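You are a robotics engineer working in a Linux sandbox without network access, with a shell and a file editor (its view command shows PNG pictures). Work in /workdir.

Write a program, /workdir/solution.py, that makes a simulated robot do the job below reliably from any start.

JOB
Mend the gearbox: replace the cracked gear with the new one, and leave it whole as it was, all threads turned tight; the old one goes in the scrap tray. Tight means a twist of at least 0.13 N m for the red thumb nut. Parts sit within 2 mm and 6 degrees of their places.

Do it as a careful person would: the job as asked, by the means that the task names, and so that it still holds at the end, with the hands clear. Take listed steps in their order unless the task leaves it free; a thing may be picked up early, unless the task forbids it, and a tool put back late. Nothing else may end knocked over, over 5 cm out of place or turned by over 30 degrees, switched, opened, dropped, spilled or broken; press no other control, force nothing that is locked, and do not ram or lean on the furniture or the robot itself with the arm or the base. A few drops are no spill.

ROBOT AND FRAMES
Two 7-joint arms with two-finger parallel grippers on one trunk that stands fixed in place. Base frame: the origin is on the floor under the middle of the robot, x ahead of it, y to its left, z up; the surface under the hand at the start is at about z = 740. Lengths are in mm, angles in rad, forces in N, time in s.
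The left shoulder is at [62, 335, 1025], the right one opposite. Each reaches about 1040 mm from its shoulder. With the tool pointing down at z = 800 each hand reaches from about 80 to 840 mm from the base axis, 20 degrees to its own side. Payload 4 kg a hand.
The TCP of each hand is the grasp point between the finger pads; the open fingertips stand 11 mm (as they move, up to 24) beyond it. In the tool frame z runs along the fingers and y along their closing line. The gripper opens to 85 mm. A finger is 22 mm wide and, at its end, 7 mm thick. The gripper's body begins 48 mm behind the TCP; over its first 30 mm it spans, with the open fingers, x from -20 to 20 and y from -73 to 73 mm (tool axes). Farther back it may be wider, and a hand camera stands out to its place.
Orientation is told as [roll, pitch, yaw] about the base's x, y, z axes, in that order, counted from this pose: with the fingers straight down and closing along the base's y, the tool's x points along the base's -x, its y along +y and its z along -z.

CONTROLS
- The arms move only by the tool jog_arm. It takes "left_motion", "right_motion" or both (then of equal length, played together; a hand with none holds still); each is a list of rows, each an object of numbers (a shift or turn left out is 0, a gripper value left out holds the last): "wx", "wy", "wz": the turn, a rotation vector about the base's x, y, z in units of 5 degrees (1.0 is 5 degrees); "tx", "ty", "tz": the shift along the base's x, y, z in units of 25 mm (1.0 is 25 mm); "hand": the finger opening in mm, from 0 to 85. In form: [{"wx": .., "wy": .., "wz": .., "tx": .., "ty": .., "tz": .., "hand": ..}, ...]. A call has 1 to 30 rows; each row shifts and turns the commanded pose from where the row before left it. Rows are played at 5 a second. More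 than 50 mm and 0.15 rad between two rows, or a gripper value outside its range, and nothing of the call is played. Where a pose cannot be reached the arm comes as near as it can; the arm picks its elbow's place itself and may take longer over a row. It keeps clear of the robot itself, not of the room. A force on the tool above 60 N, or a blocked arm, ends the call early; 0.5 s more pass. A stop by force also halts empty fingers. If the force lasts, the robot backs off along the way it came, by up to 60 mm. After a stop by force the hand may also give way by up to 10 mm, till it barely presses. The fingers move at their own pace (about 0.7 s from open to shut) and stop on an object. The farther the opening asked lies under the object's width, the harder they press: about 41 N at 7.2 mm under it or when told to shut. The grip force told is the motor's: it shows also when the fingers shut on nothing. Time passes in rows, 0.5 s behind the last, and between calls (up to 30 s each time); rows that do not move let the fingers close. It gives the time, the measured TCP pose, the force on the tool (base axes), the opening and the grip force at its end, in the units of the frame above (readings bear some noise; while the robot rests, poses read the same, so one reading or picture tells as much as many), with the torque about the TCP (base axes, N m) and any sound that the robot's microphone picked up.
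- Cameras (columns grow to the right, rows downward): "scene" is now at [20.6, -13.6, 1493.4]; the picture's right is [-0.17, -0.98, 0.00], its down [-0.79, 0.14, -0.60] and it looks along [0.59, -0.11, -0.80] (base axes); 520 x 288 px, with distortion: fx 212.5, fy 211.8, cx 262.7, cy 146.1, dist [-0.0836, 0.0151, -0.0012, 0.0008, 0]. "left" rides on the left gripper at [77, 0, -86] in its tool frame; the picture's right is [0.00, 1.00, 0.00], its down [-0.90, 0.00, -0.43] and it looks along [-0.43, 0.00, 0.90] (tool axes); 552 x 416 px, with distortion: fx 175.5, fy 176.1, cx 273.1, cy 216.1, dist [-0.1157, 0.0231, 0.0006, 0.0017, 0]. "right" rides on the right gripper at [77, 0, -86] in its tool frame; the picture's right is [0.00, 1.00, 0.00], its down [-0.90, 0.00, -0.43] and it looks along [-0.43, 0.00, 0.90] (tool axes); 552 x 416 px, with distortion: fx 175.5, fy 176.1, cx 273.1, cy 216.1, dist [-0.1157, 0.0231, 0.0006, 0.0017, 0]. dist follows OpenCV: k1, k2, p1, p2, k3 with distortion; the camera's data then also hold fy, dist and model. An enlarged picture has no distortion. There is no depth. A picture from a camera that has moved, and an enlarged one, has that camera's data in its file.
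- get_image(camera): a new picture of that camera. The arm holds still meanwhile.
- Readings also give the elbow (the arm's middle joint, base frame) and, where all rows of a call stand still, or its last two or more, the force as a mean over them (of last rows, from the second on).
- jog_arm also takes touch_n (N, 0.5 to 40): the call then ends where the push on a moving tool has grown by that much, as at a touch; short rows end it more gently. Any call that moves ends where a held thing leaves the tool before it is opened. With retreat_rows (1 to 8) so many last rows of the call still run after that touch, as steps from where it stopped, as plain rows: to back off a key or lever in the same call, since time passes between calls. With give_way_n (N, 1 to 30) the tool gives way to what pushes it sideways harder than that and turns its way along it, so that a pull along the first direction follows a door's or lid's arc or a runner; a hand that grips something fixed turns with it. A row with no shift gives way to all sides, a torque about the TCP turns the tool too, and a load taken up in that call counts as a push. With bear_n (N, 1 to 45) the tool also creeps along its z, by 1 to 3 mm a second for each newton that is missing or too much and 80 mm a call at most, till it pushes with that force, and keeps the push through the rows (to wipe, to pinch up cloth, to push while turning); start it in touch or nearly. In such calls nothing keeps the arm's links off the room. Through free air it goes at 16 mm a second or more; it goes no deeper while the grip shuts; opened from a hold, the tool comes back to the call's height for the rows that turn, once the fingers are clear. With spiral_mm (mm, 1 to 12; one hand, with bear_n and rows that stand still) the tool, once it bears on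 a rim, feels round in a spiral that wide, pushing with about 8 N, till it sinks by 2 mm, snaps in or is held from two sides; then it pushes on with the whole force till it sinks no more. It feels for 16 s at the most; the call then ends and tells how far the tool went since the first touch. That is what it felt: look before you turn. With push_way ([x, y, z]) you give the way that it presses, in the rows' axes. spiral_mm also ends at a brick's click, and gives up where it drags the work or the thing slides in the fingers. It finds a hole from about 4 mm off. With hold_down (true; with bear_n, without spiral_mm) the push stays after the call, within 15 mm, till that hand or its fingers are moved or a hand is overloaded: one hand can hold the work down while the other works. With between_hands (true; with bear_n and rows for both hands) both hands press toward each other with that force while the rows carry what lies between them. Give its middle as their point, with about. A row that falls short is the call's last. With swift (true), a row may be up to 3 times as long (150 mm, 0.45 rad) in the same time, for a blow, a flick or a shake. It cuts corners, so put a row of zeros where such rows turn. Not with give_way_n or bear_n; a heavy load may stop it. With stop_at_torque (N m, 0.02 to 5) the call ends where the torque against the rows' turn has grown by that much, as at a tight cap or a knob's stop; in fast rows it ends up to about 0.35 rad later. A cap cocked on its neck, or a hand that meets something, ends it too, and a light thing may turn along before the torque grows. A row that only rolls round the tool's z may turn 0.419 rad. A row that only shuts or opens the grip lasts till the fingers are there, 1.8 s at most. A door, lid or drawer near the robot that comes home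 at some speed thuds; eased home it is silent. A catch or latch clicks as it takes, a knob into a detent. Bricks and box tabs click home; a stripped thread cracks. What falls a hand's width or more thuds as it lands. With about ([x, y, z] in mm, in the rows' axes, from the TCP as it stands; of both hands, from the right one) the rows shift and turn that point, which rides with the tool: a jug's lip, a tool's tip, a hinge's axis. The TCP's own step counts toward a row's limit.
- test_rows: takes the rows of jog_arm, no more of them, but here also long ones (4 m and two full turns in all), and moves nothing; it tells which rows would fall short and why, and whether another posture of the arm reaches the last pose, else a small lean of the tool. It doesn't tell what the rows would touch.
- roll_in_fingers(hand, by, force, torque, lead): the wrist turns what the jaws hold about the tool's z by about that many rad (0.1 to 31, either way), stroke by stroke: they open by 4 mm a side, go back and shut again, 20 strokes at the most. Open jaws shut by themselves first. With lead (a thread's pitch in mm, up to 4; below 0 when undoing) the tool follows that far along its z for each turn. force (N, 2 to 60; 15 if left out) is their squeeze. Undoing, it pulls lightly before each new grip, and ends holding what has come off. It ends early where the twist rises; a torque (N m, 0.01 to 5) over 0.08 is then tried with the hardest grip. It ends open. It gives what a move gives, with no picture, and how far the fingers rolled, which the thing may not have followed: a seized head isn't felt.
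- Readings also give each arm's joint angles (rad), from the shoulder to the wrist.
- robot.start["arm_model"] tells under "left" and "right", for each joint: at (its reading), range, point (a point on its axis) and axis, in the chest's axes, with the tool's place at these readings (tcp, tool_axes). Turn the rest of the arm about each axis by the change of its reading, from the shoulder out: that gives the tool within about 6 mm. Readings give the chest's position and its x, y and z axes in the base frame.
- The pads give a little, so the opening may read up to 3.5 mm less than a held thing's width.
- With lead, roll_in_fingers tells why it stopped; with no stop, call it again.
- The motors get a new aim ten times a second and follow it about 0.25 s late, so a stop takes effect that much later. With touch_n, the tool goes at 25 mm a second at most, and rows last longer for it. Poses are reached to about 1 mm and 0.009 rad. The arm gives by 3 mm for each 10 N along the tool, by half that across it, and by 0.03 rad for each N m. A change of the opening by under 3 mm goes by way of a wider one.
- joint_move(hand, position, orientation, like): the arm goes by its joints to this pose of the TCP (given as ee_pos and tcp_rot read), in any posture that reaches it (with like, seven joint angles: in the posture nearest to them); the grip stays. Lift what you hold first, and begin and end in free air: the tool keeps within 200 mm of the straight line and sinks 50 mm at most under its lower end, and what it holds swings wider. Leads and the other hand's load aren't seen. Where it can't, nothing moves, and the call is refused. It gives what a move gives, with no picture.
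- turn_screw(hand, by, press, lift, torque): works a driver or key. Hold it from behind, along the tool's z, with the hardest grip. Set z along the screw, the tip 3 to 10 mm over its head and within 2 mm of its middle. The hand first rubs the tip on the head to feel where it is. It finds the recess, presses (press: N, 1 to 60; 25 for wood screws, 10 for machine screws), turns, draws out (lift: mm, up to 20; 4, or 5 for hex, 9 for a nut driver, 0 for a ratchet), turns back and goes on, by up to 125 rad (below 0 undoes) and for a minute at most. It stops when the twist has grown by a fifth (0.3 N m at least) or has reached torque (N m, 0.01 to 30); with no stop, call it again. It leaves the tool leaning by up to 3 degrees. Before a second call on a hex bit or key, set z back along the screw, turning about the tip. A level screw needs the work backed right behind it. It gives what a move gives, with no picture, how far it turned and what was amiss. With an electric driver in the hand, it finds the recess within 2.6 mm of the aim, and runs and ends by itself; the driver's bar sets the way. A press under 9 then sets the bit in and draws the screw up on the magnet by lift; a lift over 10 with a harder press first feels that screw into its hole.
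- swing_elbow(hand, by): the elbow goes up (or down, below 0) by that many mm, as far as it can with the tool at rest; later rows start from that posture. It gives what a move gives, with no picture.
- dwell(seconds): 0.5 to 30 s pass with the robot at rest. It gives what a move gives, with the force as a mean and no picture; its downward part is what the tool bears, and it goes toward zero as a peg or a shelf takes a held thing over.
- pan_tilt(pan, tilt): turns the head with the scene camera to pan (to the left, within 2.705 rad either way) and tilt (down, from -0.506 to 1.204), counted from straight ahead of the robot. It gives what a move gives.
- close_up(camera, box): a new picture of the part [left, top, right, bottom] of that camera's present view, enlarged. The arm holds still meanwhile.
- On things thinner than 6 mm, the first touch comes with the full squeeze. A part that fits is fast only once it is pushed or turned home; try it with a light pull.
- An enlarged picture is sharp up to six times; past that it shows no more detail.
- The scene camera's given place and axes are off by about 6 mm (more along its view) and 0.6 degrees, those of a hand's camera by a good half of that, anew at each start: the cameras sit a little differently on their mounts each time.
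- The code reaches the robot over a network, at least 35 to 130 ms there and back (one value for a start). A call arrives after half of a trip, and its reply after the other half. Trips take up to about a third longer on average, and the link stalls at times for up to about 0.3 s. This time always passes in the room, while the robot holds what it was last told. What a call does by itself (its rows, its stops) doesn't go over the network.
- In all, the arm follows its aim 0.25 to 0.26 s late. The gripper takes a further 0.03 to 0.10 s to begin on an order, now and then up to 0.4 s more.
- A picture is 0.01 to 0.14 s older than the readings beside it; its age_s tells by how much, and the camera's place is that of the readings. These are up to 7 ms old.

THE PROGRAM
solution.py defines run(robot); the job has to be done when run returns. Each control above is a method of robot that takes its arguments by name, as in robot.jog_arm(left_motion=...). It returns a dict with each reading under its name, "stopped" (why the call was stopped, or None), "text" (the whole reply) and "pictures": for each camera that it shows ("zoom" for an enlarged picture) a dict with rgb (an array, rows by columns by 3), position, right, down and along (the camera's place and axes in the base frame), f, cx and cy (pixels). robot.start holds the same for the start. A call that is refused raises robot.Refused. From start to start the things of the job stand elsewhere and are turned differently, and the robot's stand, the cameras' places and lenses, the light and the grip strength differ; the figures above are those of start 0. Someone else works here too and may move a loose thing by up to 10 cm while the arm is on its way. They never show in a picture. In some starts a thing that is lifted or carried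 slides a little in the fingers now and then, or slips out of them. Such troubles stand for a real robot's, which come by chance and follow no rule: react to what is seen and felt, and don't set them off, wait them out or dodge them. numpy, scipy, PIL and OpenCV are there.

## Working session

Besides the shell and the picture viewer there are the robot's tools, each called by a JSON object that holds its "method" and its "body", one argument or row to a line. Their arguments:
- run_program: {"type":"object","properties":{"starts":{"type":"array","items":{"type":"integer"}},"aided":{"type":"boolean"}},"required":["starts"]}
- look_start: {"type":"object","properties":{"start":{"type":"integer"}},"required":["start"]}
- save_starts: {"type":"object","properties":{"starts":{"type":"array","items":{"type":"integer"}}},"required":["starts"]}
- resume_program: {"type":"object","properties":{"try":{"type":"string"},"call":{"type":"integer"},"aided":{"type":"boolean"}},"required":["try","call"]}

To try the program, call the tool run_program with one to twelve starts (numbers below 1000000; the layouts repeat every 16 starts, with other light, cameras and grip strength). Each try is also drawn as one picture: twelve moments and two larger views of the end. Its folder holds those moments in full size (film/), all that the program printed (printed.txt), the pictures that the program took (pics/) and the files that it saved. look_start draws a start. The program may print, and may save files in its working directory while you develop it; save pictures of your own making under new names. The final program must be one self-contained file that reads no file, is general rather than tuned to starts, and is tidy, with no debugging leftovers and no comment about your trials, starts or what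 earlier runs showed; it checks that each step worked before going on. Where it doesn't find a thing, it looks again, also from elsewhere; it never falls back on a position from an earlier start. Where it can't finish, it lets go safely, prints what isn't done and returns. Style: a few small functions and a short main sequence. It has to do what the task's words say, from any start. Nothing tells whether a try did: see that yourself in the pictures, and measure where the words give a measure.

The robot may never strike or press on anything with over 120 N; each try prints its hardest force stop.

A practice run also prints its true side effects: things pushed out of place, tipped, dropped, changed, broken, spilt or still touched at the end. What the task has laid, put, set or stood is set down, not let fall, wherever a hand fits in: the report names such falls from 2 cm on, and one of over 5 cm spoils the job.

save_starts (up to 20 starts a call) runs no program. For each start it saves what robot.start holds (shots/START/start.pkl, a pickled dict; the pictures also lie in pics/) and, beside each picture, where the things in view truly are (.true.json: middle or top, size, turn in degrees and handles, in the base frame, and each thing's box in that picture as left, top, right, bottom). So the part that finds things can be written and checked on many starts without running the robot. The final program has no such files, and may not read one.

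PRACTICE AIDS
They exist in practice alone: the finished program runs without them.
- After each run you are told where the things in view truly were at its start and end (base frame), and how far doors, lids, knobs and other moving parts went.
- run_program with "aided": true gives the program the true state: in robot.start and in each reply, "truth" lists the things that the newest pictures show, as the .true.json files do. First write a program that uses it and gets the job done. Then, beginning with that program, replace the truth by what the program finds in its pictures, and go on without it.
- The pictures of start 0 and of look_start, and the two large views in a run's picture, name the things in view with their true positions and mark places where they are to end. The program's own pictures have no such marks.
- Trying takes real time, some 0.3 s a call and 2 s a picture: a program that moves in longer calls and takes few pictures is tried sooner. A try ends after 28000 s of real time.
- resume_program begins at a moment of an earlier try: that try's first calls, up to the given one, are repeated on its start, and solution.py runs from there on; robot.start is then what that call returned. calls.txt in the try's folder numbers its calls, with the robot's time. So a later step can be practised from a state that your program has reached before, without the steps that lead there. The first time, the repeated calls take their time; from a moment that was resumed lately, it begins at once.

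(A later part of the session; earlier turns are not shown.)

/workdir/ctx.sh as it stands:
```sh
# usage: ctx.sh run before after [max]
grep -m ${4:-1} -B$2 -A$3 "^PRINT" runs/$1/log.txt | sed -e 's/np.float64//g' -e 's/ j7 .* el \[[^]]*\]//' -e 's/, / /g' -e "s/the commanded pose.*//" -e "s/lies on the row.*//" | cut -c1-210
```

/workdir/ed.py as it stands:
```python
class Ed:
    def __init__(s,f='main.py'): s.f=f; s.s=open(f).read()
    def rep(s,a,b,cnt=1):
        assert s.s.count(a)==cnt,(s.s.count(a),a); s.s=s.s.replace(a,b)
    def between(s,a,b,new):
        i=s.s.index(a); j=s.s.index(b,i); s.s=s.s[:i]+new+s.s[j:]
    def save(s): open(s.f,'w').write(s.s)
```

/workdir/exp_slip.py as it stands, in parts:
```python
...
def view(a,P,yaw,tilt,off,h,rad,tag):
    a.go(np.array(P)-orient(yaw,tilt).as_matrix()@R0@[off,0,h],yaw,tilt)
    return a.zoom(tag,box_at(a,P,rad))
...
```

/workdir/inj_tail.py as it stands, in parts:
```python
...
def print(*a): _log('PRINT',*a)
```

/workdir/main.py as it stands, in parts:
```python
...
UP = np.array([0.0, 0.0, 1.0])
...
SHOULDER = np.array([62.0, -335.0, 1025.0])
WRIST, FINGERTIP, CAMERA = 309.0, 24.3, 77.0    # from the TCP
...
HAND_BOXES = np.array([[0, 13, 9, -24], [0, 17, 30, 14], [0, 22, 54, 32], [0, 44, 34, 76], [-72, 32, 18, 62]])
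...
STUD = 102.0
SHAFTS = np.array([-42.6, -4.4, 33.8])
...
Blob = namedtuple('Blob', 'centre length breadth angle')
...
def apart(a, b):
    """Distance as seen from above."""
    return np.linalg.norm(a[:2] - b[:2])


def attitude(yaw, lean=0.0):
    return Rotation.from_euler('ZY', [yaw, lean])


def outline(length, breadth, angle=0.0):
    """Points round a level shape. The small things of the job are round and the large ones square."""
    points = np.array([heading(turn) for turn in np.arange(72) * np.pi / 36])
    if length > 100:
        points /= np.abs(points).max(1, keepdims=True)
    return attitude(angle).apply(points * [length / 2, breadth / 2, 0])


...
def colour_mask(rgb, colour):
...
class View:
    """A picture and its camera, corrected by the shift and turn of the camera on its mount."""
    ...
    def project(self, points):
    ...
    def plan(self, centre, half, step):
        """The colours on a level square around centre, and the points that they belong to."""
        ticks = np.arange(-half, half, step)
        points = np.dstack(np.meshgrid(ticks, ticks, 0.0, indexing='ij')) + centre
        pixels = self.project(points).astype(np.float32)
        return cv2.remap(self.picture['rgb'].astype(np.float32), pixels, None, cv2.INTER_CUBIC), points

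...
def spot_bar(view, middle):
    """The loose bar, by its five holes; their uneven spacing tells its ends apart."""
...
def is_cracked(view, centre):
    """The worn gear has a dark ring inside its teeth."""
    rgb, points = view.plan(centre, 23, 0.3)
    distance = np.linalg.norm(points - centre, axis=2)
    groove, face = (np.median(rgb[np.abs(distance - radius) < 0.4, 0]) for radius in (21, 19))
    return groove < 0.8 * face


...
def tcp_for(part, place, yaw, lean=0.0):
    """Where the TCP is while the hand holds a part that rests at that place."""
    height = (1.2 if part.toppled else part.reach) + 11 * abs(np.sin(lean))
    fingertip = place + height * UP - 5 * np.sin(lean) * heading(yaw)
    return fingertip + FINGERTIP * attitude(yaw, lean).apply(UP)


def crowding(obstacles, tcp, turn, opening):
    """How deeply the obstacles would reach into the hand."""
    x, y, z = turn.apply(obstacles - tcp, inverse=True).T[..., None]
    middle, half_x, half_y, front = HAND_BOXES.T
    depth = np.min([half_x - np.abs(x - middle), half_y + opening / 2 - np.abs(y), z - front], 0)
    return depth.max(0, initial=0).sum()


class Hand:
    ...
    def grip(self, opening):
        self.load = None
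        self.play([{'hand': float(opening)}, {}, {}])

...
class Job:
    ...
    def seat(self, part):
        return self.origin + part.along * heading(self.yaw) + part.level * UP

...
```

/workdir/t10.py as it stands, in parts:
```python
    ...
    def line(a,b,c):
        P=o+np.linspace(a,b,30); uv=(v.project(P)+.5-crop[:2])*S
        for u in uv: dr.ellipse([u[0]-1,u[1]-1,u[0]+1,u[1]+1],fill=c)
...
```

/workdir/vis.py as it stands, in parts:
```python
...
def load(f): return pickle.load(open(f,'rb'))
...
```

{"method": "run_program", "body": {
  "starts": [0,1,2,4,7,8,11,14],
  "aided": true
}}

```text
start 0: the program ran to its end; ended at 1029 s after 611 calls; force stops 0; side effects: none; picture: runs/022_start0/film.png
truly, at the start (base frame, mm): white gear middle [584.0, -26.0, 799.0], turned -90.0 degrees; new gear middle [476.0, -207.0, 749.0], turned 113.0 degrees; green gear middle [584.0, -103.0, 808.0], turned -90.0 degrees; bridge bar middle [584.0, -60.0, 826.0], turned -90.0 degrees; red thumb nut middle [584.0, 42.0, 836.0], turned -90.0 degrees; red thumb nut middle [584.0, -162.0, 836.0], turned -90.0 degrees; cracked gear middle [584.0, -64.0, 794.0], turned -90.0 degrees; scrap tray top [609.0, -295.0, 744.0], turned -94.0 degrees; scrap tray middle [609.0, -295.0, 754.0], turned -94.0 degrees; motor pinion middle [584.0, 12.0, 781.0], turned to 0.0 degrees (shut 0.0, open 360.0)
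truly, at the end (base frame, mm): white gear middle [584.0, -26.0, 799.0], turned -90.0 degrees; new gear middle [551.0, -140.0, 785.0], turned 106.0 degrees; green gear middle [484.0, -299.0, 753.0], turned -90.0 degrees; bridge bar middle [394.0, -1.0, 744.0], turned -90.0 degrees; red thumb nut middle [454.0, 104.0, 746.0], turned -87.0 degrees; red thumb nut middle [443.0, -134.0, 746.0], turned 149.0 degrees; cracked gear middle [610.0, -295.0, 753.0], turned -90.0 degrees; scrap tray top [609.0, -295.0, 744.0], turned -94.0 degrees; motor pinion middle [584.0, 12.0, 781.0], turned to 0.0 degrees (shut 0.0, open 360.0); black lead middle [442.0, 412.0, 743.0]; blue lead middle [442.0, 572.0, 743.0]; black plug middle [550.0, 457.0, 745.0], turned -90.0 degrees; black plug middle [550.0, 367.0, 745.0], turned -90.0 degrees; blue plug middle [550.0, 527.0, 745.0], turned -90.0 degrees; scrap tray middle [609.0, -295.0, 754.0], turned -94.0 degrees
truly, parts that move: motor pinion turns from 0 (shut) to 360 (open) degrees: 0 at the start, 0 to 0 on the way, 0 at the end

start 1: the program ran to its end; ended at 643 s after 341 calls; force stops 0; side effects: none; picture: runs/022_start1/film.png
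truly, at the start (base frame, mm): white gear middle [484.0, -76.0, 799.0], turned -90.0 degrees; new gear middle [351.0, -194.0, 749.0], turned 71.0 degrees; green gear middle [484.0, -152.0, 808.0], turned -90.0 degrees; bridge bar middle [484.0, -110.0, 826.0], turned -90.0 degrees; red thumb nut middle [484.0, -8.0, 836.0], turned -90.0 degrees; red thumb nut middle [484.0, -212.0, 836.0], turned -90.0 degrees; cracked gear middle [484.0, -114.0, 794.0], turned -90.0 degrees; scrap tray top [433.0, -376.0, 744.0], turned -65.0 degrees; motor pinion middle [484.0, -38.0, 781.0], turned to 0.0 degrees (shut 0.0, open 360.0); scrap tray middle [433.0, -376.0, 754.0], turned -65.0 degrees; black plug middle [450.0, 317.0, 745.0], turned -90.0 degrees; gearbox leaflet middle [724.0, -53.0, 873.0], turned -70.0 degrees; black lead middle [341.0, 362.0, 743.0]
truly, at the end (base frame, mm): white gear middle [484.0, -76.0, 800.0], turned -90.0 degrees; new gear middle [351.0, -194.0, 749.0], turned 71.0 degrees; green gear middle [484.0, -153.0, 808.0], turned -88.0 degrees; brass sleeve middle [484.0, -114.0, 812.0], turned -90.0 degrees; bridge bar middle [425.0, -72.0, 744.0], turned -80.0 degrees; red thumb nut middle [344.0, -5.0, 746.0], turned -78.0 degrees; red thumb nut middle [343.0, -125.0, 746.0], turned -77.0 degrees; cracked gear middle [484.0, -114.0, 794.0], turned -90.0 degrees; scrap tray top [433.0, -376.0, 744.0], turned -65.0 degrees; motor pinion middle [484.0, -38.0, 781.0], turned to 0.0 degrees (shut 0.0, open 360.0); gearbox leaflet middle [724.0, -53.0, 873.0], turned -70.0 degrees; black plug middle [450.0, 407.0, 745.0], turned -90.0 degrees; black lead middle [341.0, 362.0, 743.0]; blue plug middle [450.0, 477.0, 745.0], turned -90.0 degrees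; blue lead middle [342.0, 522.0, 743.0]; black plug middle [450.0, 317.0, 745.0], turned -90.0 degrees
truly, parts that move: motor pinion turns from 0 (shut) to 360 (open) degrees: 0 at the start, 0 to 0 on the way, 0 at the end

start 2: the program ran to its end; ended at 801 s after 501 calls; force stops 0; side effects: none; picture: runs/022_start2/film.png
truly, at the start (base frame, mm): white gear middle [484.0, -26.0, 799.0], turned -90.0 degrees; new gear middle [363.0, -300.0, 749.0], turned 60.0 degrees; green gear middle [484.0, -103.0, 808.0], turned -90.0 degrees; bridge bar middle [484.0, -60.0, 826.0], turned -90.0 degrees; red thumb nut middle [484.0, 42.0, 836.0], turned -90.0 degrees; red thumb nut middle [484.0, -162.0, 836.0], turned -90.0 degrees; cracked gear middle [484.0, -64.0, 794.0], turned -90.0 degrees; scrap tray top [509.0, -295.0, 744.0], turned -94.0 degrees; scrap tray middle [509.0, -295.0, 754.0], turned -94.0 degrees; gearbox leaflet middle [638.0, 68.0, 873.0], turned -89.0 degrees; motor pinion middle [484.0, 12.0, 781.0], turned to 0.0 degrees (shut 0.0, open 360.0)
truly, at the end (base frame, mm): white gear middle [484.0, -26.0, 800.0], turned -88.0 degrees; new gear middle [363.0, -300.0, 749.0], turned 60.0 degrees; green gear middle [484.0, -103.0, 808.0], turned -90.0 degrees; brass sleeve middle [482.0, -42.0, 801.0], turned -165.0 degrees; bridge bar middle [394.0, -45.0, 744.0], turned -90.0 degrees; red thumb nut middle [343.0, 30.0, 746.0], turned -96.0 degrees; red thumb nut middle [344.0, -134.0, 746.0], turned -1.0 degrees; cracked gear middle [484.0, -65.0, 794.0], turned -91.0 degrees; scrap tray top [509.0, -295.0, 744.0], turned -94.0 degrees; motor pinion middle [484.0, 12.0, 781.0], turned to -0.0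 degrees (shut 0.0, open 360.0); black lead middle [342.0, 412.0, 743.0]; black plug middle [450.0, 457.0, 745.0], turned -90.0 degrees; black plug middle [450.0, 367.0, 745.0], turned -90.0 degrees; gearbox leaflet middle [718.0, 48.0, 873.0], turned -76.0 degrees; scrap tray middle [509.0, -295.0, 754.0], turned -94.0 degrees; blue plug middle [450.0, 527.0, 745.0], turned -90.0 degrees
truly, parts that move: motor pinion turns from 0 (shut) to 360 (open) degrees: 0 at the start, 0 to 0 on the way, -0 at the end

start 4: the program ran to its end; ended at 645 s after 366 calls; force stops 0; side effects: none; picture: runs/022_start4/film.png
truly, at the start (base frame, mm): white gear middle [484.0, -76.0, 799.0], turned -90.0 degrees; new gear middle [285.0, -353.0, 749.0], turned -80.0 degrees; green gear middle [484.0, -153.0, 808.0], turned -90.0 degrees; bridge bar middle [484.0, -110.0, 826.0], turned -90.0 degrees; red thumb nut middle [484.0, -8.0, 836.0], turned -90.0 degrees; red thumb nut middle [484.0, -212.0, 836.0], turned -90.0 degrees; cracked gear middle [484.0, -114.0, 794.0], turned -90.0 degrees; scrap tray top [359.0, -188.0, 744.0], turned -53.0 degrees; motor pinion middle [484.0, -38.0, 781.0], turned to 0.0 degrees (shut 0.0, open 360.0); scrap tray middle [359.0, -188.0, 754.0], turned -53.0 degrees; gearbox leaflet middle [665.0, -182.0, 873.0], turned -88.0 degrees
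truly, at the end (base frame, mm): white gear middle [484.0, -76.0, 800.0], turned -91.0 degrees; new gear middle [285.0, -353.0, 749.0], turned -80.0 degrees; green gear middle [484.0, -153.0, 808.0], turned -90.0 degrees; bridge bar middle [371.0, -80.0, 767.0], turned -90.0 degrees; red thumb nut middle [347.0, 34.0, 746.0], turned -92.0 degrees; red thumb nut middle [344.0, -5.0, 746.0], turned -84.0 degrees; cracked gear middle [484.0, -114.0, 794.0], turned -90.0 degrees; scrap tray top [358.0, -188.0, 744.0], turned -52.0 degrees; motor pinion middle [484.0, -38.0, 781.0], turned to 0.0 degrees (shut 0.0, open 360.0); scrap tray middle [358.0, -188.0, 754.0], turned -52.0 degrees; gearbox leaflet middle [665.0, -182.0, 873.0], turned -88.0 degrees; black plug middle [450.0, 407.0, 745.0], turned -90.0 degrees; black lead middle [342.0, 362.0, 743.0]; blue plug middle [450.0, 477.0, 745.0], turned -90.0 degrees; blue lead middle [342.0, 522.0, 743.0]; black plug middle [450.0, 317.0, 745.0], turned -90.0 degrees
truly, parts that move: motor pinion turns from 0 (shut) to 360 (open) degrees: 0 at the start, 0 to 0 on the way, 0 at the end

start 7: the program ran to its end; ended at 474 s after 317 calls; force stops 0; side effects: none; picture: runs/022_start7/film.png
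truly, at the start (base frame, mm): white gear middle [484.0, -26.0, 799.0], turned -90.0 degrees; new gear middle [442.0, -345.0, 749.0], turned -67.0 degrees; green gear middle [484.0, -102.0, 808.0], turned -90.0 degrees; bridge bar middle [484.0, -60.0, 826.0], turned -90.0 degrees; red thumb nut middle [484.0, 42.0, 836.0], turned -90.0 degrees; red thumb nut middle [484.0, -162.0, 836.0], turned -90.0 degrees; cracked gear middle [484.0, -64.0, 794.0], turned -90.0 degrees; scrap tray top [379.0, -123.0, 744.0], turned -160.0 degrees; motor pinion middle [484.0, 12.0, 781.0], turned to 0.0 degrees (shut 0.0, open 360.0); gearbox leaflet middle [702.0, 42.0, 873.0], turned -91.0 degrees; scrap tray middle [379.0, -123.0, 754.0], turned -160.0 degrees; black plug middle [450.0, 367.0, 745.0], turned -90.0 degrees
truly, at the end (base frame, mm): white gear middle [484.0, -26.0, 799.0], turned -90.0 degrees; new gear middle [442.0, -345.0, 749.0], turned -67.0 degrees; green gear middle [484.0, -102.0, 808.0], turned -90.0 degrees; bridge bar middle [484.0, -60.0, 826.0], turned -90.0 degrees; red thumb nut middle [484.0, 42.0, 836.0], turned -90.0 degrees; red thumb nut middle [359.0, -170.0, 750.0], turned 153.0 degrees; cracked gear middle [484.0, -64.0, 794.0], turned -90.0 degrees; scrap tray top [379.0, -123.0, 744.0], turned -160.0 degrees; motor pinion middle [484.0, 12.0, 781.0], turned to 0.0 degrees (shut 0.0, open 360.0); scrap tray middle [379.0, -123.0, 754.0], turned -160.0 degrees; gearbox leaflet middle [702.0, 42.0, 873.0], turned -91.0 degrees; black lead middle [341.0, 412.0, 743.0]; black plug middle [450.0, 457.0, 745.0], turned -90.0 degrees; black plug middle [450.0, 367.0, 745.0], turned -90.0 degrees; blue plug middle [450.0, 527.0, 745.0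], turned -90.0 degrees; motor stand middle [599.0, 447.0, 806.0], turned -90.0 degrees
truly, parts that move: motor pinion turns from 0 (shut) to 360 (open) degrees: 0 at the start, 0 to 0 on the way, 0 at the end

start 8: the program ran to its end; ended at 832 s after 480 calls; force stops 0; side effects: none; picture: runs/022_start8/film.png
truly, at the start (base frame, mm): white gear middle [434.0, -76.0, 799.0], turned -90.0 degrees; new gear middle [370.0, -380.0, 749.0], turned -151.0 degrees; green gear middle [434.0, -153.0, 808.0], turned -90.0 degrees; bridge bar middle [434.0, -110.0, 826.0], turned -90.0 degrees; red thumb nut middle [434.0, -8.0, 836.0], turned -90.0 degrees; red thumb nut middle [434.0, -212.0, 836.0], turned -90.0 degrees; cracked gear middle [434.0, -114.0, 794.0], turned -90.0 degrees; scrap tray top [291.0, -192.0, 744.0], turned -117.0 degrees; motor pinion middle [434.0, -38.0, 781.0], turned to 0.0 degrees (shut 0.0, open 360.0); gearbox leaflet middle [725.0, -153.0, 873.0], turned -95.0 degrees; scrap tray middle [291.0, -192.0, 754.0], turned -117.0 degrees; motor stand middle [549.0, 397.0, 806.0], turned -90.0 degrees; black plug middle [400.0, 317.0, 745.0], turned -90.0 degrees
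truly, at the end (base frame, mm): white gear middle [434.0, -76.0, 799.0], turned -90.0 degrees; new gear middle [370.0, -380.0, 749.0], turned -151.0 degrees; green gear middle [321.0, -61.0, 756.0], turned -1.0 degrees; bridge bar middle [345.0, 10.0, 744.0], turned -90.0 degrees; red thumb nut middle [295.0, -4.0, 746.0], turned -89.0 degrees; red thumb nut middle [293.0, -62.0, 746.0], turned 148.0 degrees; cracked gear middle [434.0, -114.0, 794.0], turned -90.0 degrees; scrap tray top [290.0, -193.0, 744.0], turned -116.0 degrees; motor pinion middle [434.0, -38.0, 781.0], turned to 0.0 degrees (shut 0.0, open 360.0); scrap tray middle [290.0, -193.0, 754.0], turned -116.0 degrees; black plug middle [400.0, 407.0, 745.0], turned -90.0 degrees; motor stand middle [549.0, 397.0, 806.0], turned -90.0 degrees; blue plug middle [400.0, 477.0, 745.0], turned -90.0 degrees; gearbox leaflet middle [725.0, -153.0, 873.0], turned -95.0 degrees; black plug middle [400.0, 317.0, 745.0], turned -90.0 degrees; black lead middle [292.0, 362.0, 743.0]
truly, parts that move: motor pinion turns from 0 (shut) to 360 (open) degrees: 0 at the start, 0 to 0 on the way, 0 at the end

start 11: the program ran to its end; ended at 1440 s after 846 calls; force stops 0; side effects: none; picture: runs/022_start11/film.png
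truly, at the start (base frame, mm): white gear middle [434.0, -26.0, 799.0], turned -90.0 degrees; new gear middle [273.0, -76.0, 749.0], turned -135.0 degrees; green gear middle [434.0, -103.0, 808.0], turned -90.0 degrees; bridge bar middle [434.0, -60.0, 826.0], turned -90.0 degrees; red thumb nut middle [434.0, 42.0, 836.0], turned -90.0 degrees; red thumb nut middle [434.0, -162.0, 836.0], turned -90.0 degrees; cracked gear middle [434.0, -64.0, 794.0], turned -90.0 degrees; scrap tray top [383.0, -305.0, 744.0], turned 44.0 degrees; gearbox leaflet middle [634.0, 22.0, 873.0], turned -91.0 degrees; scrap tray middle [383.0, -305.0, 754.0], turned 44.0 degrees; motor pinion middle [434.0, 12.0, 781.0], turned to 0.0 degrees (shut 0.0, open 360.0); black plug middle [400.0, 367.0, 745.0], turned -90.0 degrees; motor stand middle [549.0, 447.0, 806.0], turned -90.0 degrees
truly, at the end (base frame, mm): white gear middle [434.0, -26.0, 800.0], turned -59.0 degrees; new gear middle [434.0, -64.0, 794.0], turned -149.0 degrees; green gear middle [434.0, -103.0, 808.0], turned -74.0 degrees; brass sleeve middle [434.0, -64.0, 812.0], turned 24.0 degrees; bridge bar middle [370.0, -25.0, 744.0], turned -91.0 degrees; red thumb nut middle [294.0, 91.0, 746.0], turned -82.0 degrees; red thumb nut middle [296.0, -1.0, 746.0], turned -106.0 degrees; cracked gear middle [382.0, -305.0, 753.0], turned 21.0 degrees; scrap tray top [383.0, -305.0, 744.0], turned 44.0 degrees; motor pinion middle [434.0, 12.0, 781.0], turned to -63.8 degrees (shut 0.0, open 360.0); gearbox leaflet middle [634.0, 22.0, 873.0], turned -91.0 degrees; black plug middle [400.0, 457.0, 745.0], turned -90.0 degrees; black plug middle [400.0, 367.0, 745.0], turned -90.0 degrees; motor stand middle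 [549.0, 447.0, 806.0], turned -90.0 degrees; black lead middle [292.0, 412.0, 743.0]; blue plug middle [400.0, 527.0, 745.0], turned -90.0 degrees
truly, parts that move: motor pinion turns from 0 (shut) to 360 (open) degrees: 0 at the start, -63.8 to 0.2 on the way, -63.8 at the end

start 14: the program ran to its end; ended at 491 s after 326 calls; force stops 0; side effects: none; picture: runs/022_start14/film.png
truly, at the start (base frame, mm): white gear middle [434.0, -26.0, 799.0], turned -90.0 degrees; new gear middle [313.0, -371.0, 749.0], turned -142.0 degrees; green gear middle [434.0, -102.0, 808.0], turned -90.0 degrees; bridge bar middle [434.0, -60.0, 826.0], turned -90.0 degrees; red thumb nut middle [434.0, 42.0, 836.0], turned -90.0 degrees; red thumb nut middle [434.0, -162.0, 836.0], turned -90.0 degrees; cracked gear middle [434.0, -64.0, 794.0], turned -90.0 degrees; scrap tray top [336.0, -154.0, 744.0], turned -99.0 degrees; motor pinion middle [434.0, 12.0, 781.0], turned to 0.0 degrees (shut 0.0, open 360.0); scrap tray middle [336.0, -154.0, 754.0], turned -99.0 degrees; gearbox leaflet middle [710.0, -76.0, 873.0], turned -76.0 degrees; black plug middle [400.0, 367.0, 745.0], turned -90.0 degrees
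truly, at the end (base frame, mm): white gear middle [434.0, -26.0, 799.0], turned -90.0 degrees; new gear middle [313.0, -371.0, 749.0], turned -142.0 degrees; green gear middle [434.0, -102.0, 808.0], turned -90.0 degrees; bridge bar middle [434.0, -60.0, 826.0], turned -90.0 degrees; red thumb nut middle [434.0, 42.0, 836.0], turned -90.0 degrees; red thumb nut middle [373.0, -191.0, 750.0], turned 29.0 degrees; cracked gear middle [434.0, -64.0, 794.0], turned -90.0 degrees; scrap tray top [336.0, -154.0, 744.0], turned -99.0 degrees; motor pinion middle [434.0, 12.0, 781.0], turned to 0.0 degrees (shut 0.0, open 360.0); scrap tray middle [336.0, -154.0, 754.0], turned -99.0 degrees; gearbox leaflet middle [710.0, -76.0, 873.0], turned -76.0 degrees; black plug middle [400.0, 457.0, 745.0], turned -90.0 degrees; black plug middle [400.0, 367.0, 745.0], turned -90.0 degrees; motor stand middle [549.0, 447.0, 806.0], turned -90.0 degrees; black lead middle [291.0, 412.0, 743.0]; blue plug middle [400.0, 527.0, 745.0], turned -90.0 degrees
truly, parts that move: motor pinion turns from 0 (shut) to 360 (open) degrees: 0 at the start, 0 to 0 on the way, 0 at the end
```

```bash
cd /workdir && cat > inj.py <<'E'
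import sys,glob,re,numpy as np
from vis import load
def truth_of(f,name):
    d=load(f); T=d['truth'] or []
    T=T if isinstance(T,list) else T['things']
    o=d['origin']; out=[]
    for t in T:
        if name.split()[-1 if name in('thumb nut','sleeve','bar') else 0] in t['name'] and 'centre' in t and 'lead' not in t['name']:
            c=np.array(t['centre'])-o; out.append([int(round(c[1])),int(round(-c[0])),int(round(c[2]))])
    return out
for run in sorted(sum([glob.glob('runs/'+a+'*') for a in sys.argv[1:]],[])):
    print('==',run[5:]); cur=None; line=[]; want=False
    def flush():
        if line:
            o=[]; 
            for x in line:
                if o and o[-1][0]==x: o[-1][1]+=1
                else: o.append([x,1])
            s=' '.join(x+('x%d'%n if n>1 else '') for x,n in o); print('  ',s[:int(__import__('os').environ.get('W',330))])
    for l in open(run+'/log.txt'):
        if l.startswith('INJECT'):
            flush(); cur=l[7:l.index('[')].strip(); line=[cur.upper(),'@'+re.search(r"\['\w+', '(\w+)', '(\w+)'|\['(\w+)'",l)[0].replace("'",'').replace('[','').replace(' ','')]; want=2
        elif not cur: continue
        elif want==2 and re.match(r'\d+ \S+ [\d.]+ \[',l):
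            line.append('#'+l.split()[0]+' '+l.split()[1].split(':')[0]+' z%d'%(eval(re.search(r'\[.*?\]',l)[0])[2]-740)); want=1
        elif ' PIC ' in l and want:
            t=truth_of(run+'/'+l.split()[2],cur)
            if t: line.append('TRUE'+str(t).replace(' ','')+'p'+l.split()[2][:3]); want=0
        elif l.startswith('PRINT'):
            x=l[6:].strip()
            for k,v in (('slipped','slip'),('missed','miss'),('not in sight','unseen'),('fresh','fresh'),('blocked','blocked'),('no way','noway'),('in the way','inway'),('Stopped','STOP'),('mended','DONE'),('go down','nodown'),('catch','nocatch'),('not in the tray','nottray')):
                if k in x and ('Stopped' not in x or v=='STOP'): line.append(v); break
            else:
                if not l.startswith('PRINT  '): line.append('"'+x+'"')
        elif '# close_in' in l and cur in l:
            if 'True, [' in l: line.append('seen'+('T' if l.strip().endswith('True)') or l.strip().endswith('True_)') else ''))
        elif '# peek' in l: line.append('peek'+('+' if 'True' in l else '-'))
        elif '# choose' in l and cur in l:
            v=re.findall(r'-?\d+\.\d+',l.replace('np.float64','')); line.append('c(%d,%d,%d y%s l%s%s)'%(float(v[0]),float(v[1]),float(v[2]),v[3],v[4],' CR'+v[5] if float(v[5]) else ''))
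    flush()
E
python3 inj.py 022 | sed 's/c(\([^)]*\) y1.5[0-9] l0.0)/c(\1)/g'
```

```text
== 022_start0
   THUMB NUT @follow,carry,set_down #89 _att>take_off z68 slip miss TRUE[[102,-1,96],[-39,199,6]]p015 seen c(-39,200,0) c(-75,140,0) c(165,130,0 y2.95 l0.0)
   THUMB NUT @follow,carry,set_down #185 _att>take_off z69 slip miss TRUE[[143,85,6],[-74,140,6]]p020 seen c(143,86,0) c(165,130,0)
   BAR @follow,carry,set_down #224 _att>take_off z125 slip miss TRUE[[-3,96,4]]p022 seen c(-3,96,0 y1.45 l-0.36 CR0.2) c(60,190,0 y1.57 l-0.36)
   SLEEVE @follow,carry,set_down #266 _att>take_off z108 slip miss TRUE[[22,166,9]]p027 seen c(21,167,0 y0.0 l0.24) c(0,140,0 y1.5 l0.24)
   GREEN GEAR @follow,carry,set_down #313 _att>take_off z76 slip miss TRUE[[-212,85,13]]p029 seen c(-213,86,0) c(-240,100,0)
   CRACKED GEAR @go,rise,carry #363 _att>scrap z134 slip TRUE[[-4,-1,54]]p032 c(-235,-26,4) seen
   NEW GEAR @follow,carry,slide_on #399 _att>put_on z148 slip miss TRUE[[-80,32,45]]p036 peek- unseen miss peek- unseen miss peek- unseen miss peek- unseen miss STOP
== 022_start1
   THUMB NUT @go,rise,carry #90 _att>take_off z141 slip c(-15,140,0 y2.94 l0.0) c(105,140,0 y2.95 l0.0)
   THUMB NUT @go,rise,carry #164 _att>take_off z140 slip c(105,140,0 y2.95 l0.0)
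   BAR @follow,carry,set_down #199 _att>take_off z92 slip miss TRUE[[38,59,4]]p015 seen c(37,58,0 y1.74 l0.3 CR9.4) miss seen c(37,58,0 y1.74 l0.3 CR9.2) miss seen c(38,58,0 y1.74 l0.24 CR9.6) miss seen c(37,58,0 y1.74 l0.3 CR9.4) miss seen c(38,58,0 y1.74 l0.24 CR9.8) miss seen c(38,58,0 y1.74 l0.24 CR9.7) miss seen c(37,58,0 y1.7
== 022_start11
   THUMB NUT @follow,carry,set_down #92 _att>take_off z71 slip miss TRUE[[102,0,96],[-104,209,6]]p015 seen c(-104,209,0 y1.37 l0.06) c(60,140,0 y1.5 l0.06) c(150,140,0 y2.94 l0.0)
   THUMB NUT @go,lower,set_down #194 _att>take_off z39 slip miss TRUE[[149,138,6],[59,138,6]]p020 seen c(149,138,0) c(150,140,0)
   BAR @follow,carry,set_down #238 _att>take_off z121 slip miss TRUE[[13,86,4]]p021 seen c(14,86,0 y1.58 l0.42) c(15,90,0 y1.57 l0.42)
   SLEEVE @follow,carry,set_down #285 _att>take_off z107 slip miss TRUE[[121,36,10]]p027 seenT c(120,34,35 y0.42 l-0.42) miss seenT c(122,35,0 y3.57 l1.02 CR0.4) miss seenT c(121,36,0 y3.52 l1.02) miss seenT c(122,36,0 y2.03 l0.48) c(105,140,0 y1.5 l0.48)
   GREEN GEAR @go,rise,carry #399 _att>take_off z148 slip c(210,100,0) TRUE[[209,99,13]]p038
   CRACKED GEAR @follow,carry,set_down #429 _att>scrap z149 slip TRUE[[-146,129,9]]p039 miss seen c(-145,130,0) c(-245,51,4) seen
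   NEW GEAR @follow,carry,slide_on #492 _att>put_on z148 slip miss TRUE[[-14,99,17]]p050 seen c(-14,100,0) fresh c(0,160,0) seen c(-1,160,0 y1.67 l0.0)
   GREEN GEAR @follow,carry,slide_on #561 _att>put_on z122 slip miss TRUE[[189,90,13]]p054 seen c(189,91,0) miss fresh
   SLEEVE @follow,carry,slide_on #646 _att>put_on z90 slip miss TRUE[[-18,115,9]]p060 seen c(-18,115,0 y3.14 l0.0 CR0.3) freshx2
   BAR @follow,carry,slide_on #740 _att>put_on z140 slip miss TRUE[[35,64,4]]p065 seen c(35,64,0 y1.54 l0.42 CR6.1) miss seen c(35,64,0 y1.54 l0.42 CR6.2) miss seen c(35,64,0 y1.55 l0.42 CR6.1) miss seen c(35,64,0 y1.54 l0.42 CR6.0) miss seen c(35,64,0 y1.55 l0.42 CR6.0) miss seen c(35,64,0 y1.54 l0.42 CR5.9) miss STOP
== 022_start14
   THUMB NUT @follow,carry,set_down #93 _att>take_off z68 slip miss TRUE[[102,0,96],[-131,61,10]]p015 peek- unseen miss peek- unseen miss peek- unseen miss peek- unseen miss STOP
== 022_start2
   THUMB NUT @follow,carry,set_down #93 _att>take_off z68 slip miss TRUE[[102,0,96],[-67,57,6]]p015 seen c(-67,57,0 y0.39 l0.0) miss seen c(-67,57,0 y0.32 l0.0) c(-75,140,0 y0.32 l0.0) c(90,140,0 y2.94 l0.0)
   THUMB NUT @follow,carry,set_down #202 _att>take_off z69 slip miss TRUE[[99,56,6],[-74,140,6]]p019 seen c(99,56,0 y0.2 l0.0) c(90,140,0 y0.19 l0.0)
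   BAR @follow,carry,set_down #247 _att>take_off z90 slip miss TRUE[[20,83,4]]p021 seen c(19,83,0 y1.55 l0.36) c(15,90,0 y1.57 l0.36)
   SLEEVE @follow,carry,set_down #291 _att>take_off z126 slip miss TRUE[[18,2,61]]p023 peek- unseen miss peek- unseen miss peek- unseen miss peek- unseen miss STOP
== 022_start4
   THUMB NUT @go,rise,carry #92 _att>take_off z141 slip c(45,140,0 y2.95 l0.0) c(105,140,0 y2.95 l0.0)
   THUMB NUT @follow,carry,set_down #171 _att>take_off z132 slip miss TRUE[[144,137,5],[45,141,5]]p015 seen c(44,141,0 y1.6 l0.24 CR7.9) c(105,140,0 y1.5 l0.24)
   BAR @follow,carry,set_down #220 _att>take_off z140 slip miss TRUE[[30,113,26]]p020 peek- unseen miss peek- unseen miss peek- unseen miss peek- unseen miss STOP
== 022_start7
   THUMB NUT @follow,carry,set_down #93 _att>take_off z70 slip miss TRUE[[101,0,95],[-111,125,9]]p015 peek- unseen miss peek- unseen miss peek- unseen miss peek- unseen miss STOP
== 022_start8
   THUMB NUT @follow,carry,set_down #92 _att>take_off z135 slip miss TRUE[[101,0,96],[-109,53,6]]p015 seen c(-108,53,0 y0.2 l0.0) c(45,140,0 y0.2 l0.0) c(105,140,0 y2.94 l0.0)
   THUMB NUT @go,lower,set_down #183 _att>take_off z43 slip miss TRUE[[104,141,6],[45,140,6]]p017 seen c(106,140,0) c(105,140,0)
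   BAR @go,lower,set_down #224 _att>take_off z50 slip miss TRUE[[120,90,4]]p018 seen c(121,89,0) c(120,90,0)
   SLEEVE @follow,carry,set_down #266 _att>take_off z68 slip miss TRUE[[105,93,17]]p019 seen c(106,92,0 y0.0 l0.24) c(165,140,0 y1.5 l0.24)
   GREEN GEAR @follow,carry,set_down #315 _att>take_off z148 slip miss TRUE[[48,113,16]]p021 peek- unseen miss peek- unseen miss peek- unseen miss peek- unseen miss STOP
```

```bash
cd /workdir && cat > pl.py <<'E'
# plan views around the true place: pl.py out name run/picprefix along aside height ...
import sys,glob
from main import *
from vis import load
from PIL import Image,ImageDraw
ims=[]
for a in sys.argv[2:]:
    run,al,asd,h,half=a.split(','); best=None
    for f in sorted(glob.glob('runs/'+run.split('/')[0]+'/*sight*.pkl')):
        if int(f.split('/')[-1][:3])<int(run.split('/')[1]): continue
        d=load(f); v=View(d['pic'],d['mount']); c=d['origin']+[-float(asd),float(al),float(h)]
        px=v.project(c); H,Wd=d['pic']['rgb'].shape[:2]
        if 20<px[0]<Wd-20 and 20<px[1]<H-20 and (best is None or apart(v.origin,c)<best[0]-3): best=(apart(v.origin,c),v,c,f)
    if best is None: print('none',a); continue
    rgb,_=best[1].plan(best[2],float(half),float(half)/160); im=Image.fromarray(np.clip(rgb,0,255).astype(np.uint8)[:320,:320]); ImageDraw.Draw(im).text((2,2),best[3][5:22]+' d%d'%best[0],fill='yellow'); ims.append(im)
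m=Image.new('RGB',(320*min(4,len(ims)),320*((len(ims)+3)//4)))
for k,i in enumerate(ims): m.paste(i,(320*(k%4),320*(k//4)))
m.save(sys.argv[1])
E
python3 pl.py m1.png 022_start0/36,-80,32,45,60 022_start14/15,-131,61,10,40 022_start7/15,-111,125,9,40 022_start2/23,18,2,61,50 022_start4/20,30,113,26,140 022_start8/21,48,113,16,60 022_start1/15,38,59,4,140 022_start11/27,121,36,10,40; grep -A22 "INJECT bar" runs/022_start1/log.txt | tail -12 | cut -c1-170
```

```text
none 022_start7/15,-111,125,9,40
208 _att>take_off:bar>grasp>settle 435.1 [484.0, -109.8, 847.2] [0.002, 0.007, 1.574] F [0.3, -0.3, 0.6] Mz 0.01 w 38.0 0.1 j7 -1.806 el [254, -169, 1362] 
209 _att>take_off:bar>grasp>settle 436.2 [483.9, -109.7, 848.5] [0.002, 0.007, 1.574] F [-0.2, -0.5, -0.1] Mz -0.02 w 38.0 0.1 j7 -1.806 el [252, -169, 1363] 
210 _att>take_off:bar>grasp>settle 437.2 [483.1, -109.4, 848.3] [0.002, 0.007, 1.574] F [0.7, -0.3, -0.3] Mz 0.0 w 38.0 0.0 j7 -1.808 el [252, -169, 1363] 
211 _att>take_off:bar>grasp>grip 438.8 [484.0, -109.4, 848.4] [-0.001, 0.007, 1.574] F [1.73, 0.45, -0.1] Mz -0.02 w 6.1 39.7 j7 -1.808 el [252, -169, 1363] 
PRINT the fingers missed the bar
212 _att>free_hand>grip 440.4 [483.5, -109.0, 847.9] [-0.001, 0.007, 1.574] F [0.49, -0.03, -0.32] Mz -0.02 w 25.8 0.1 j7 -1.808 el [252, -169, 1363] 
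213 _att>free_hand>rise>go 441.9 [484.7, -108.4, 890.5] [0.004, 0.002, 1.573] F [-0.5, -0.2, -0.2] Mz 0.0 w 25.8 0.0 j7 -1.829 el [238, -182, 1378] 
214 _att>take_off:bar>grasp>locate>g>close_in>sight_bar>go 443.5 [408.2, -6.1, 928.6] [-0.002, 0.002, 1.571] F [0.2, -0.2, 0.4] Mz -0.03 w 25.8 0.0 j7 -2.129 el [177, -15
215 PIC 015__att-take_off_bar-grasp-locate-g-close_in-sight_bar-look.pkl [172, 36, 375, 246]
216 _att>take_off:bar>grasp>locate>g>close_in>sight_bar>go 445.9 [426.6, -25.8, 930.2] [-0.002, 0.0, 1.571] F [-0.1, 0.0, 0.5] Mz 0.0 w 25.8 0.0 j7 -2.07 el [189, -164, 1
217 PIC 016__att-take_off_bar-grasp-locate-g-close_in-sight_bar-look.pkl [172, 32, 375, 243]
  # close_in ('bar', True, [425.5, -72.7, 740.2], np.float64(1.741), False)
```

View /workdir/m1.png

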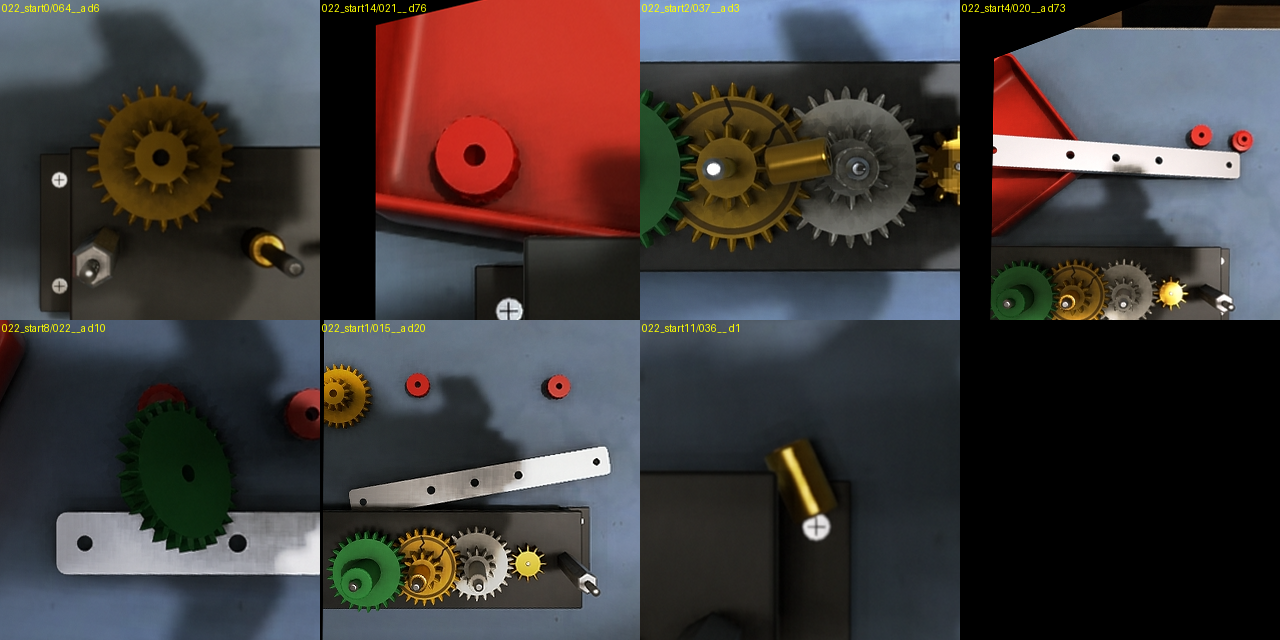

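```bash
cd /workdir && f(){ awk -v a=$2 -v b=$3 '($1+0>=a&&$1+0<=b){p=1} ($1+0>b){p=0} p' runs/$1/log.txt | grep -v "settle\|PIC\|TEST" | sed -e 's/np.float64//g' -e 's/ j7 .* el \[[^]]*\]//' -e 's/, / /g' -e "s/the commanded pose.*//" -e "s/lies on the row.*//" -e 's/_att>//' -e 's/ Mz [^ ]*//' | cut -c1-170; }; declare -f f > f.sh; f 022_start2 107 120; echo; f 022_start11 566 600; echo;  grep -n "fresh" runs/022_start11/log.txt
```

```text
107 free_hand>rise>go 206.6 [484.4 -162.3 890.3] [-0.002 -0.006 1.564] F [-1.0 0.1 0.7] w 25.7 0.0 
108 take_off:thumb>grasp>locate>g>close_in>sight>go 208.4 [360.0 -59.7 891.0] [0.002 0.003 1.573] F [0.2 -0.2 -0.3] w 25.7 0.0 
110 take_off:thumb>grasp>locate>g>close_in>sight>go 209.7 [419.2 -49.4 888.4] [-0.001 -0.003 1.571] F [0.3 -0.1 0.3] w 25.7 0.0 
112 take_off:thumb>grasp>locate>g>close_in>sight>go 210.7 [427.0 -50.5 889.7] [0.004 0.004 1.571] F [-0.8 0.2 0.1] w 25.7 0.0 
  # close_in ('thumb nut' True [426.9 -127.1 740.0] (3.142) False)
  # choose ('thumb nut' [-67.0 57.0 0.0] [0.39 0.0] 'crowd' (0.0))
115 take_off:thumb>grasp>grip 212.8 [426.8 -50.4 889.8] [0.002 0.004 1.571] F [0.24 0.23 -0.22] w 33.1 0.1 
116 take_off:thumb>grasp>go 217.6 [424.9 -126.4 890.9] [0.001 0.002 0.396] F [0.0 0.0 -0.2] w 33.1 0.0 
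117 take_off:thumb>grasp>lower>go 221.9 [427.9 -126.7 800.8] [-0.007 -0.002 0.388] F [0.8 -0.7 -0.1] w 33.1 0.0 
118 take_off:thumb>grasp>lower>go 222.9 [427.7 -126.6 799.1] [-0.009 -0.002 0.388] F [-1.2 -0.7 2.2] w 33.1 0.1 ["stopped in row 2 (right hand): touch 

566 put_on:green>take>grasp>lower>go 982.9 [432.8 -104.3 865.7] [-0.005 0.007 1.569] F [0.0 1.0 -0.2] w 34.0 0.1 ['stops so far: 1']
567 put_on:green>take>grasp>lower>go 985.3 [434.4 -102.5 828.9] [-0.002 -0.004 1.569] F [-0.4 0.4 0.0] w 34.0 0.1 ['stops so far: 1']
573 put_on:green>take>grasp>grip 991.7 [434.0 -101.8 829.9] [0.002 0.005 1.578] F [1.07 -0.06 0.23] w 5.8 43.9 ['stops so far: 1']
PRINT the fingers missed the green gear
574 free_hand>grip 993.2 [434.0 -101.8 829.9] [0.002 0.005 1.578] F [0.36 -0.1 0.03] w 25.6 0.1 ['stops so far: 1']
575 free_hand>rise>go 995.0 [434.7 -102.4 890.9] [0.0 0.005 1.578] F [0.6 -0.4 1.1] w 25.6 0.0 ['stops so far: 1']
576 put_on:green>take>grasp>locate>g>close_in>sight>go 997.1 [364.3 154.2 892.4] [0.0 -0.003 1.567] F [-0.2 -0.5 -0.2] w 25.6 0.1 ['stops so far: 1']
578 put_on:green>take>grasp>locate>g>close_in>sight>go 998.4 [345.9 205.3 889.0] [0.003 0.0 1.569] F [-0.2 0.7 0.2] w 25.6 0.0 ['stops so far: 1']
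  # close_in ('green gear' True [343.1 129.4 740.4] (0.0) False)
  # choose ('green gear' [189.0 91.0 0.0] [1.57 0.0] 'crowd' (0.0))
581 put_on:green>take>grasp>grip 1000.4 [345.9 205.1 889.1] [0.003 0.0 1.569] F [0.12 -0.07 0.0] w 33.3 0.1 ['stops so far: 1']
582 put_on:green>take>grasp>go 1004.2 [340.5 129.7 889.4] [0.003 -0.002 1.569] F [0.9 -0.4 0.3] w 33.3 0.1 ['stops so far: 1']
583 put_on:green>take>grasp>lower>go 1008.1 [342.1 128.4 809.3] [-0.003 0.003 1.578] F [0.6 0.5 0.8] w 33.3 0.1 ['stops so far: 1']
584 put_on:green>take>grasp>lower>go 1010.3 [344.1 129.3 774.8] [-0.002 0.004 1.569] F [0.5 -1.0 -0.5] w 33.3 0.1 ['stops so far: 1']
586 put_on:green>take>grasp>grip 1012.8 [343.0 129.4 774.5] [0.002 -0.004 1.569] F [0.24 0.03 -0.21] w 20.0 44.1 ['stops so far: 1']
587 put_on:green>slide_on>carry>rise>go 1014.2 [342.6 128.4 817.8] [0.0 -0.004 1.569] F [-0.1 -0.9 -0.1] w 20.0 43.9 ['stops so far: 1']
588 put_on:green>slide_on>carry>follow 1017.5 [433.7 -100.5 888.4] [0.0 -0.004 1.569] F [-0.2 0.3 -0.7] w 20.0 43.3 ['stops so far: 1']
594 put_on:green>slide_on>lower>go 1026.0 [434.1 -102.7 837.3] [0.0 -0.004 1.571] F [-1.6 1.3 0.7] w 20.0 43.6 ['stops so far: 1' "stopped in row 15 (right hand): touch 
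595 put_on:green>slide_on 1028.6 [434.1 -102.9 830.0] [-0.004 -0.007 1.873] F [-0.2 3.2 -1.6] w 20.0 44.0 ['stops so far: 1']
596 put_on:green>slide_on>lower>go 1029.6 [434.1 -102.8 829.6] [-0.003 -0.007 1.874] F [-2.1 1.5 0.3] w 20.0 44.0 ['stops so far: 1' "stopped in row 2 (right hand): touch
597 put_on:green>grip 1030.9 [434.9 -103.5 829.6] [0.003 0.0 1.874] F [-0.33 0.13 -0.06] w 32.6 0.0 ['stops so far: 1']
598 put_on:green>rise>go 1032.7 [434.2 -105.6 889.5] [-0.003 0.0 1.874] F [0.2 -0.1 -0.5] w 32.6 0.1 ['stops so far: 1']
599 put_on:sleeve>take>grasp>locate>g>close_in>sight>go 1035.3 [293.5 124.3 890.3] [-0.004 0.0 1.567] F [-0.6 -0.2 0.7] w 32.6 0.1 ['stops so far: 1']
  # close_in ('sleeve' True [293.9 44.2 740.4] (3.079) True)

589:PRINT the new gear needs a fresh grip
714:PRINT the sleeve needs a fresh grip
793:PRINT the bar needs a fresh grip
819:PRINT the bar needs a fresh grip
```

```bash
cd /workdir && python3 - <<'E'
from ed import Ed
e=Ed()
e.rep("FIXTURES = [(0, 232, 72, 30), (0, 232, 72, 35),","FIXTURES = [(0, 236, 77, 29), (0, 236, 77, 36),")
e.rep("""        others = [other.place + other.height * UP + outline(other.length, other.breadth, other.angle)
                  for other in self.parts if other is not part]
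        return np.vstack([self.walls, *fixtures, *others])
""","""        others = [other for other in self.parts if other is not part]
        rims = [other.place + other.rim * UP + outline(other.length, other.breadth, other.angle) for other in others]
        hubs = [other.place + other.height * UP + outline(other.width, other.width) for other in others]
        return np.vstack([self.walls, *fixtures, *rims, *hubs])
""")
e.rep("""        costs = 0.3 * np.linalg.norm(spots - self.seat(part), axis=1) - np.minimum(wide, 100) - 4 * np.minimum(room, 32)
        return [(costs[index], spots[index]) for index in np.flatnonzero(np.minimum(wide, room) > 15)]
""","""        costs = 0.3 * np.linalg.norm(spots - self.seat(part), axis=1) - np.minimum(wide, 100) - 4 * np.minimum(room, 32)
        obstacles, free = self.obstacles(part), np.minimum(wide, room) > 15
        return [(cost + crowding(obstacles, part, spot, self.yaw), spot) for cost, spot in zip(costs[free], spots[free])]
""")
e.between("def crowding(","class Hand:",'''def crowding(obstacles, part, place, yaw, lean=0.0):
    """A cost for how deeply the obstacles would reach into the hand as it opens round the part."""
    x, y, z = attitude(yaw, lean).apply(obstacles - tcp_for(part, place, yaw, lean), inverse=True).T[..., None]
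    middle, half_x, half_y, front = HAND_BOXES.T
    depth = np.min([half_x - np.abs(x - middle), half_y + part.opening / 2 - np.abs(y), z - front], 0)
    return 60 * depth.max(0, initial=0).sum()


''')
e.rep("""            tcp, turn = tcp_for(part, place, yaw, lean), attitude(yaw, lean)
            stretch = np.linalg.norm(tcp + WRIST * turn.apply(UP) - SHOULDER)
""","""            wrist = tcp_for(part, place, yaw, lean) + WRIST * attitude(yaw, lean).apply(UP)
            stretch = np.linalg.norm(wrist - SHOULDER)
""")
e.rep("60 * crowding(obstacles, tcp, turn, part.width + 14)","crowding(obstacles, part, place, yaw, lean)")
e.rep("""        return self.length < 25
""","""        return self.length < 25

    @property
    def opening(self):
        return self.width + 14
""")
e.rep("hand.grip(part.width + 14)","hand.grip(part.opening)",2)
e.rep("self.hand.grip(part.width + 12)","self.hand.grip(part.opening)")
e.rep("""    def circles(self, centre, half, radius""",'''    def lifted(self, blob, length):
        """A thing of that length that looks too large lies nearer to the camera, on top of something."""
        centre = self.origin + (blob.centre - self.origin) * length / blob.length
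        return blob._replace(centre=centre - 4 * UP) if centre[2] > blob.centre[2] + 9 else blob

    def circles(self, centre, half, radius''')
e.between("def spot_bar(","def is_cracked(",'''def spot_bar(view, middle):
    """The loose bar, by its row of five holes."""
    holes, found = np.array(view.circles(middle, 160, 3.45)[:16]), []
    for first, last in permutations(holes, 2):
        centre, span, angle = (first + last) / 2, apart(first, last), np.arctan2(*(last - first)[1::-1])
        along, aside, _ = attitude(-angle).apply(holes - centre).T * 2 * STUD / span
        miss = np.median([np.hypot(along - shaft, 5 * aside).min() for shaft in SHAFTS])
        if miss < 8 and -5 < span - 2 * STUD < 45:
            found.append((miss + span / 10, Blob(centre, span, 0, angle)))
    return view.lifted(min(found, key=lambda fit: fit[0])[1], 2 * STUD) if found else None


def spot_gears(view, gear, top):
    """What looks like that gear, lying flat or askew on something."""
    blobs = [blob for blob in view.blobs(gear.colour, top, 85, 0.6, grain=9)
             if -5 < blob.length - gear.length < 16 and blob.breadth > 0.75 * blob.length]
    blobs = [view.lifted(blob, gear.length) for blob in blobs]
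    return [blob for blob in blobs if blob.centre[2] > top[2] + 1 or is_cracked(view, blob.centre) == gear.worn]


def spot_shapes(view, part, top):
    """What has the part's colour and size; a small part may lie on its side."""
    shapes = [(part.breadth, part.length)] + part.small * [sorted((part.breadth, part.height))]
    return [blob for blob in view.blobs(part.colour, top, part.length / 2 + 50, 0.3 if part.small else 0.6, grain=9)
            if np.abs(np.subtract(shapes, (blob.breadth, blob.length))).max(1).min()
            < 2 + 0.08 * part.length + 0.25 * apart(blob.centre, top)]


def spot_bores(view, nut, top):
    """Nuts by their bores, which show even against the red of the tray."""
    return [Blob(bore, nut.length, nut.breadth, 0.0) for bore in view.circles(top, 60, 2.7)
            if colour_mask(view.plan(bore, 7, 0.5)[0], nut.colour).mean() > 0.8]


''')
e.save()
E
grep -n "def sight" -A22 main.py | head -5; grep -n "worn" main.py
```

```text
633:    def sight(self, part, top):
634-        self.hand.go(self.over(top + CAMERA * heading(ACROSS)), ACROSS, 0.0)
635-        half = part.length / 2 + 50
636-        view = self.hand.look(top, half)
637-        shapes = [(part.breadth, part.length)] + part.small * [sorted((part.breadth, part.height))]
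262:    return [blob for blob in blobs if blob.centre[2] > top[2] + 1 or is_cracked(view, blob.centre) == gear.worn]
280:    """The worn gear has a dark ring inside its teeth."""
```

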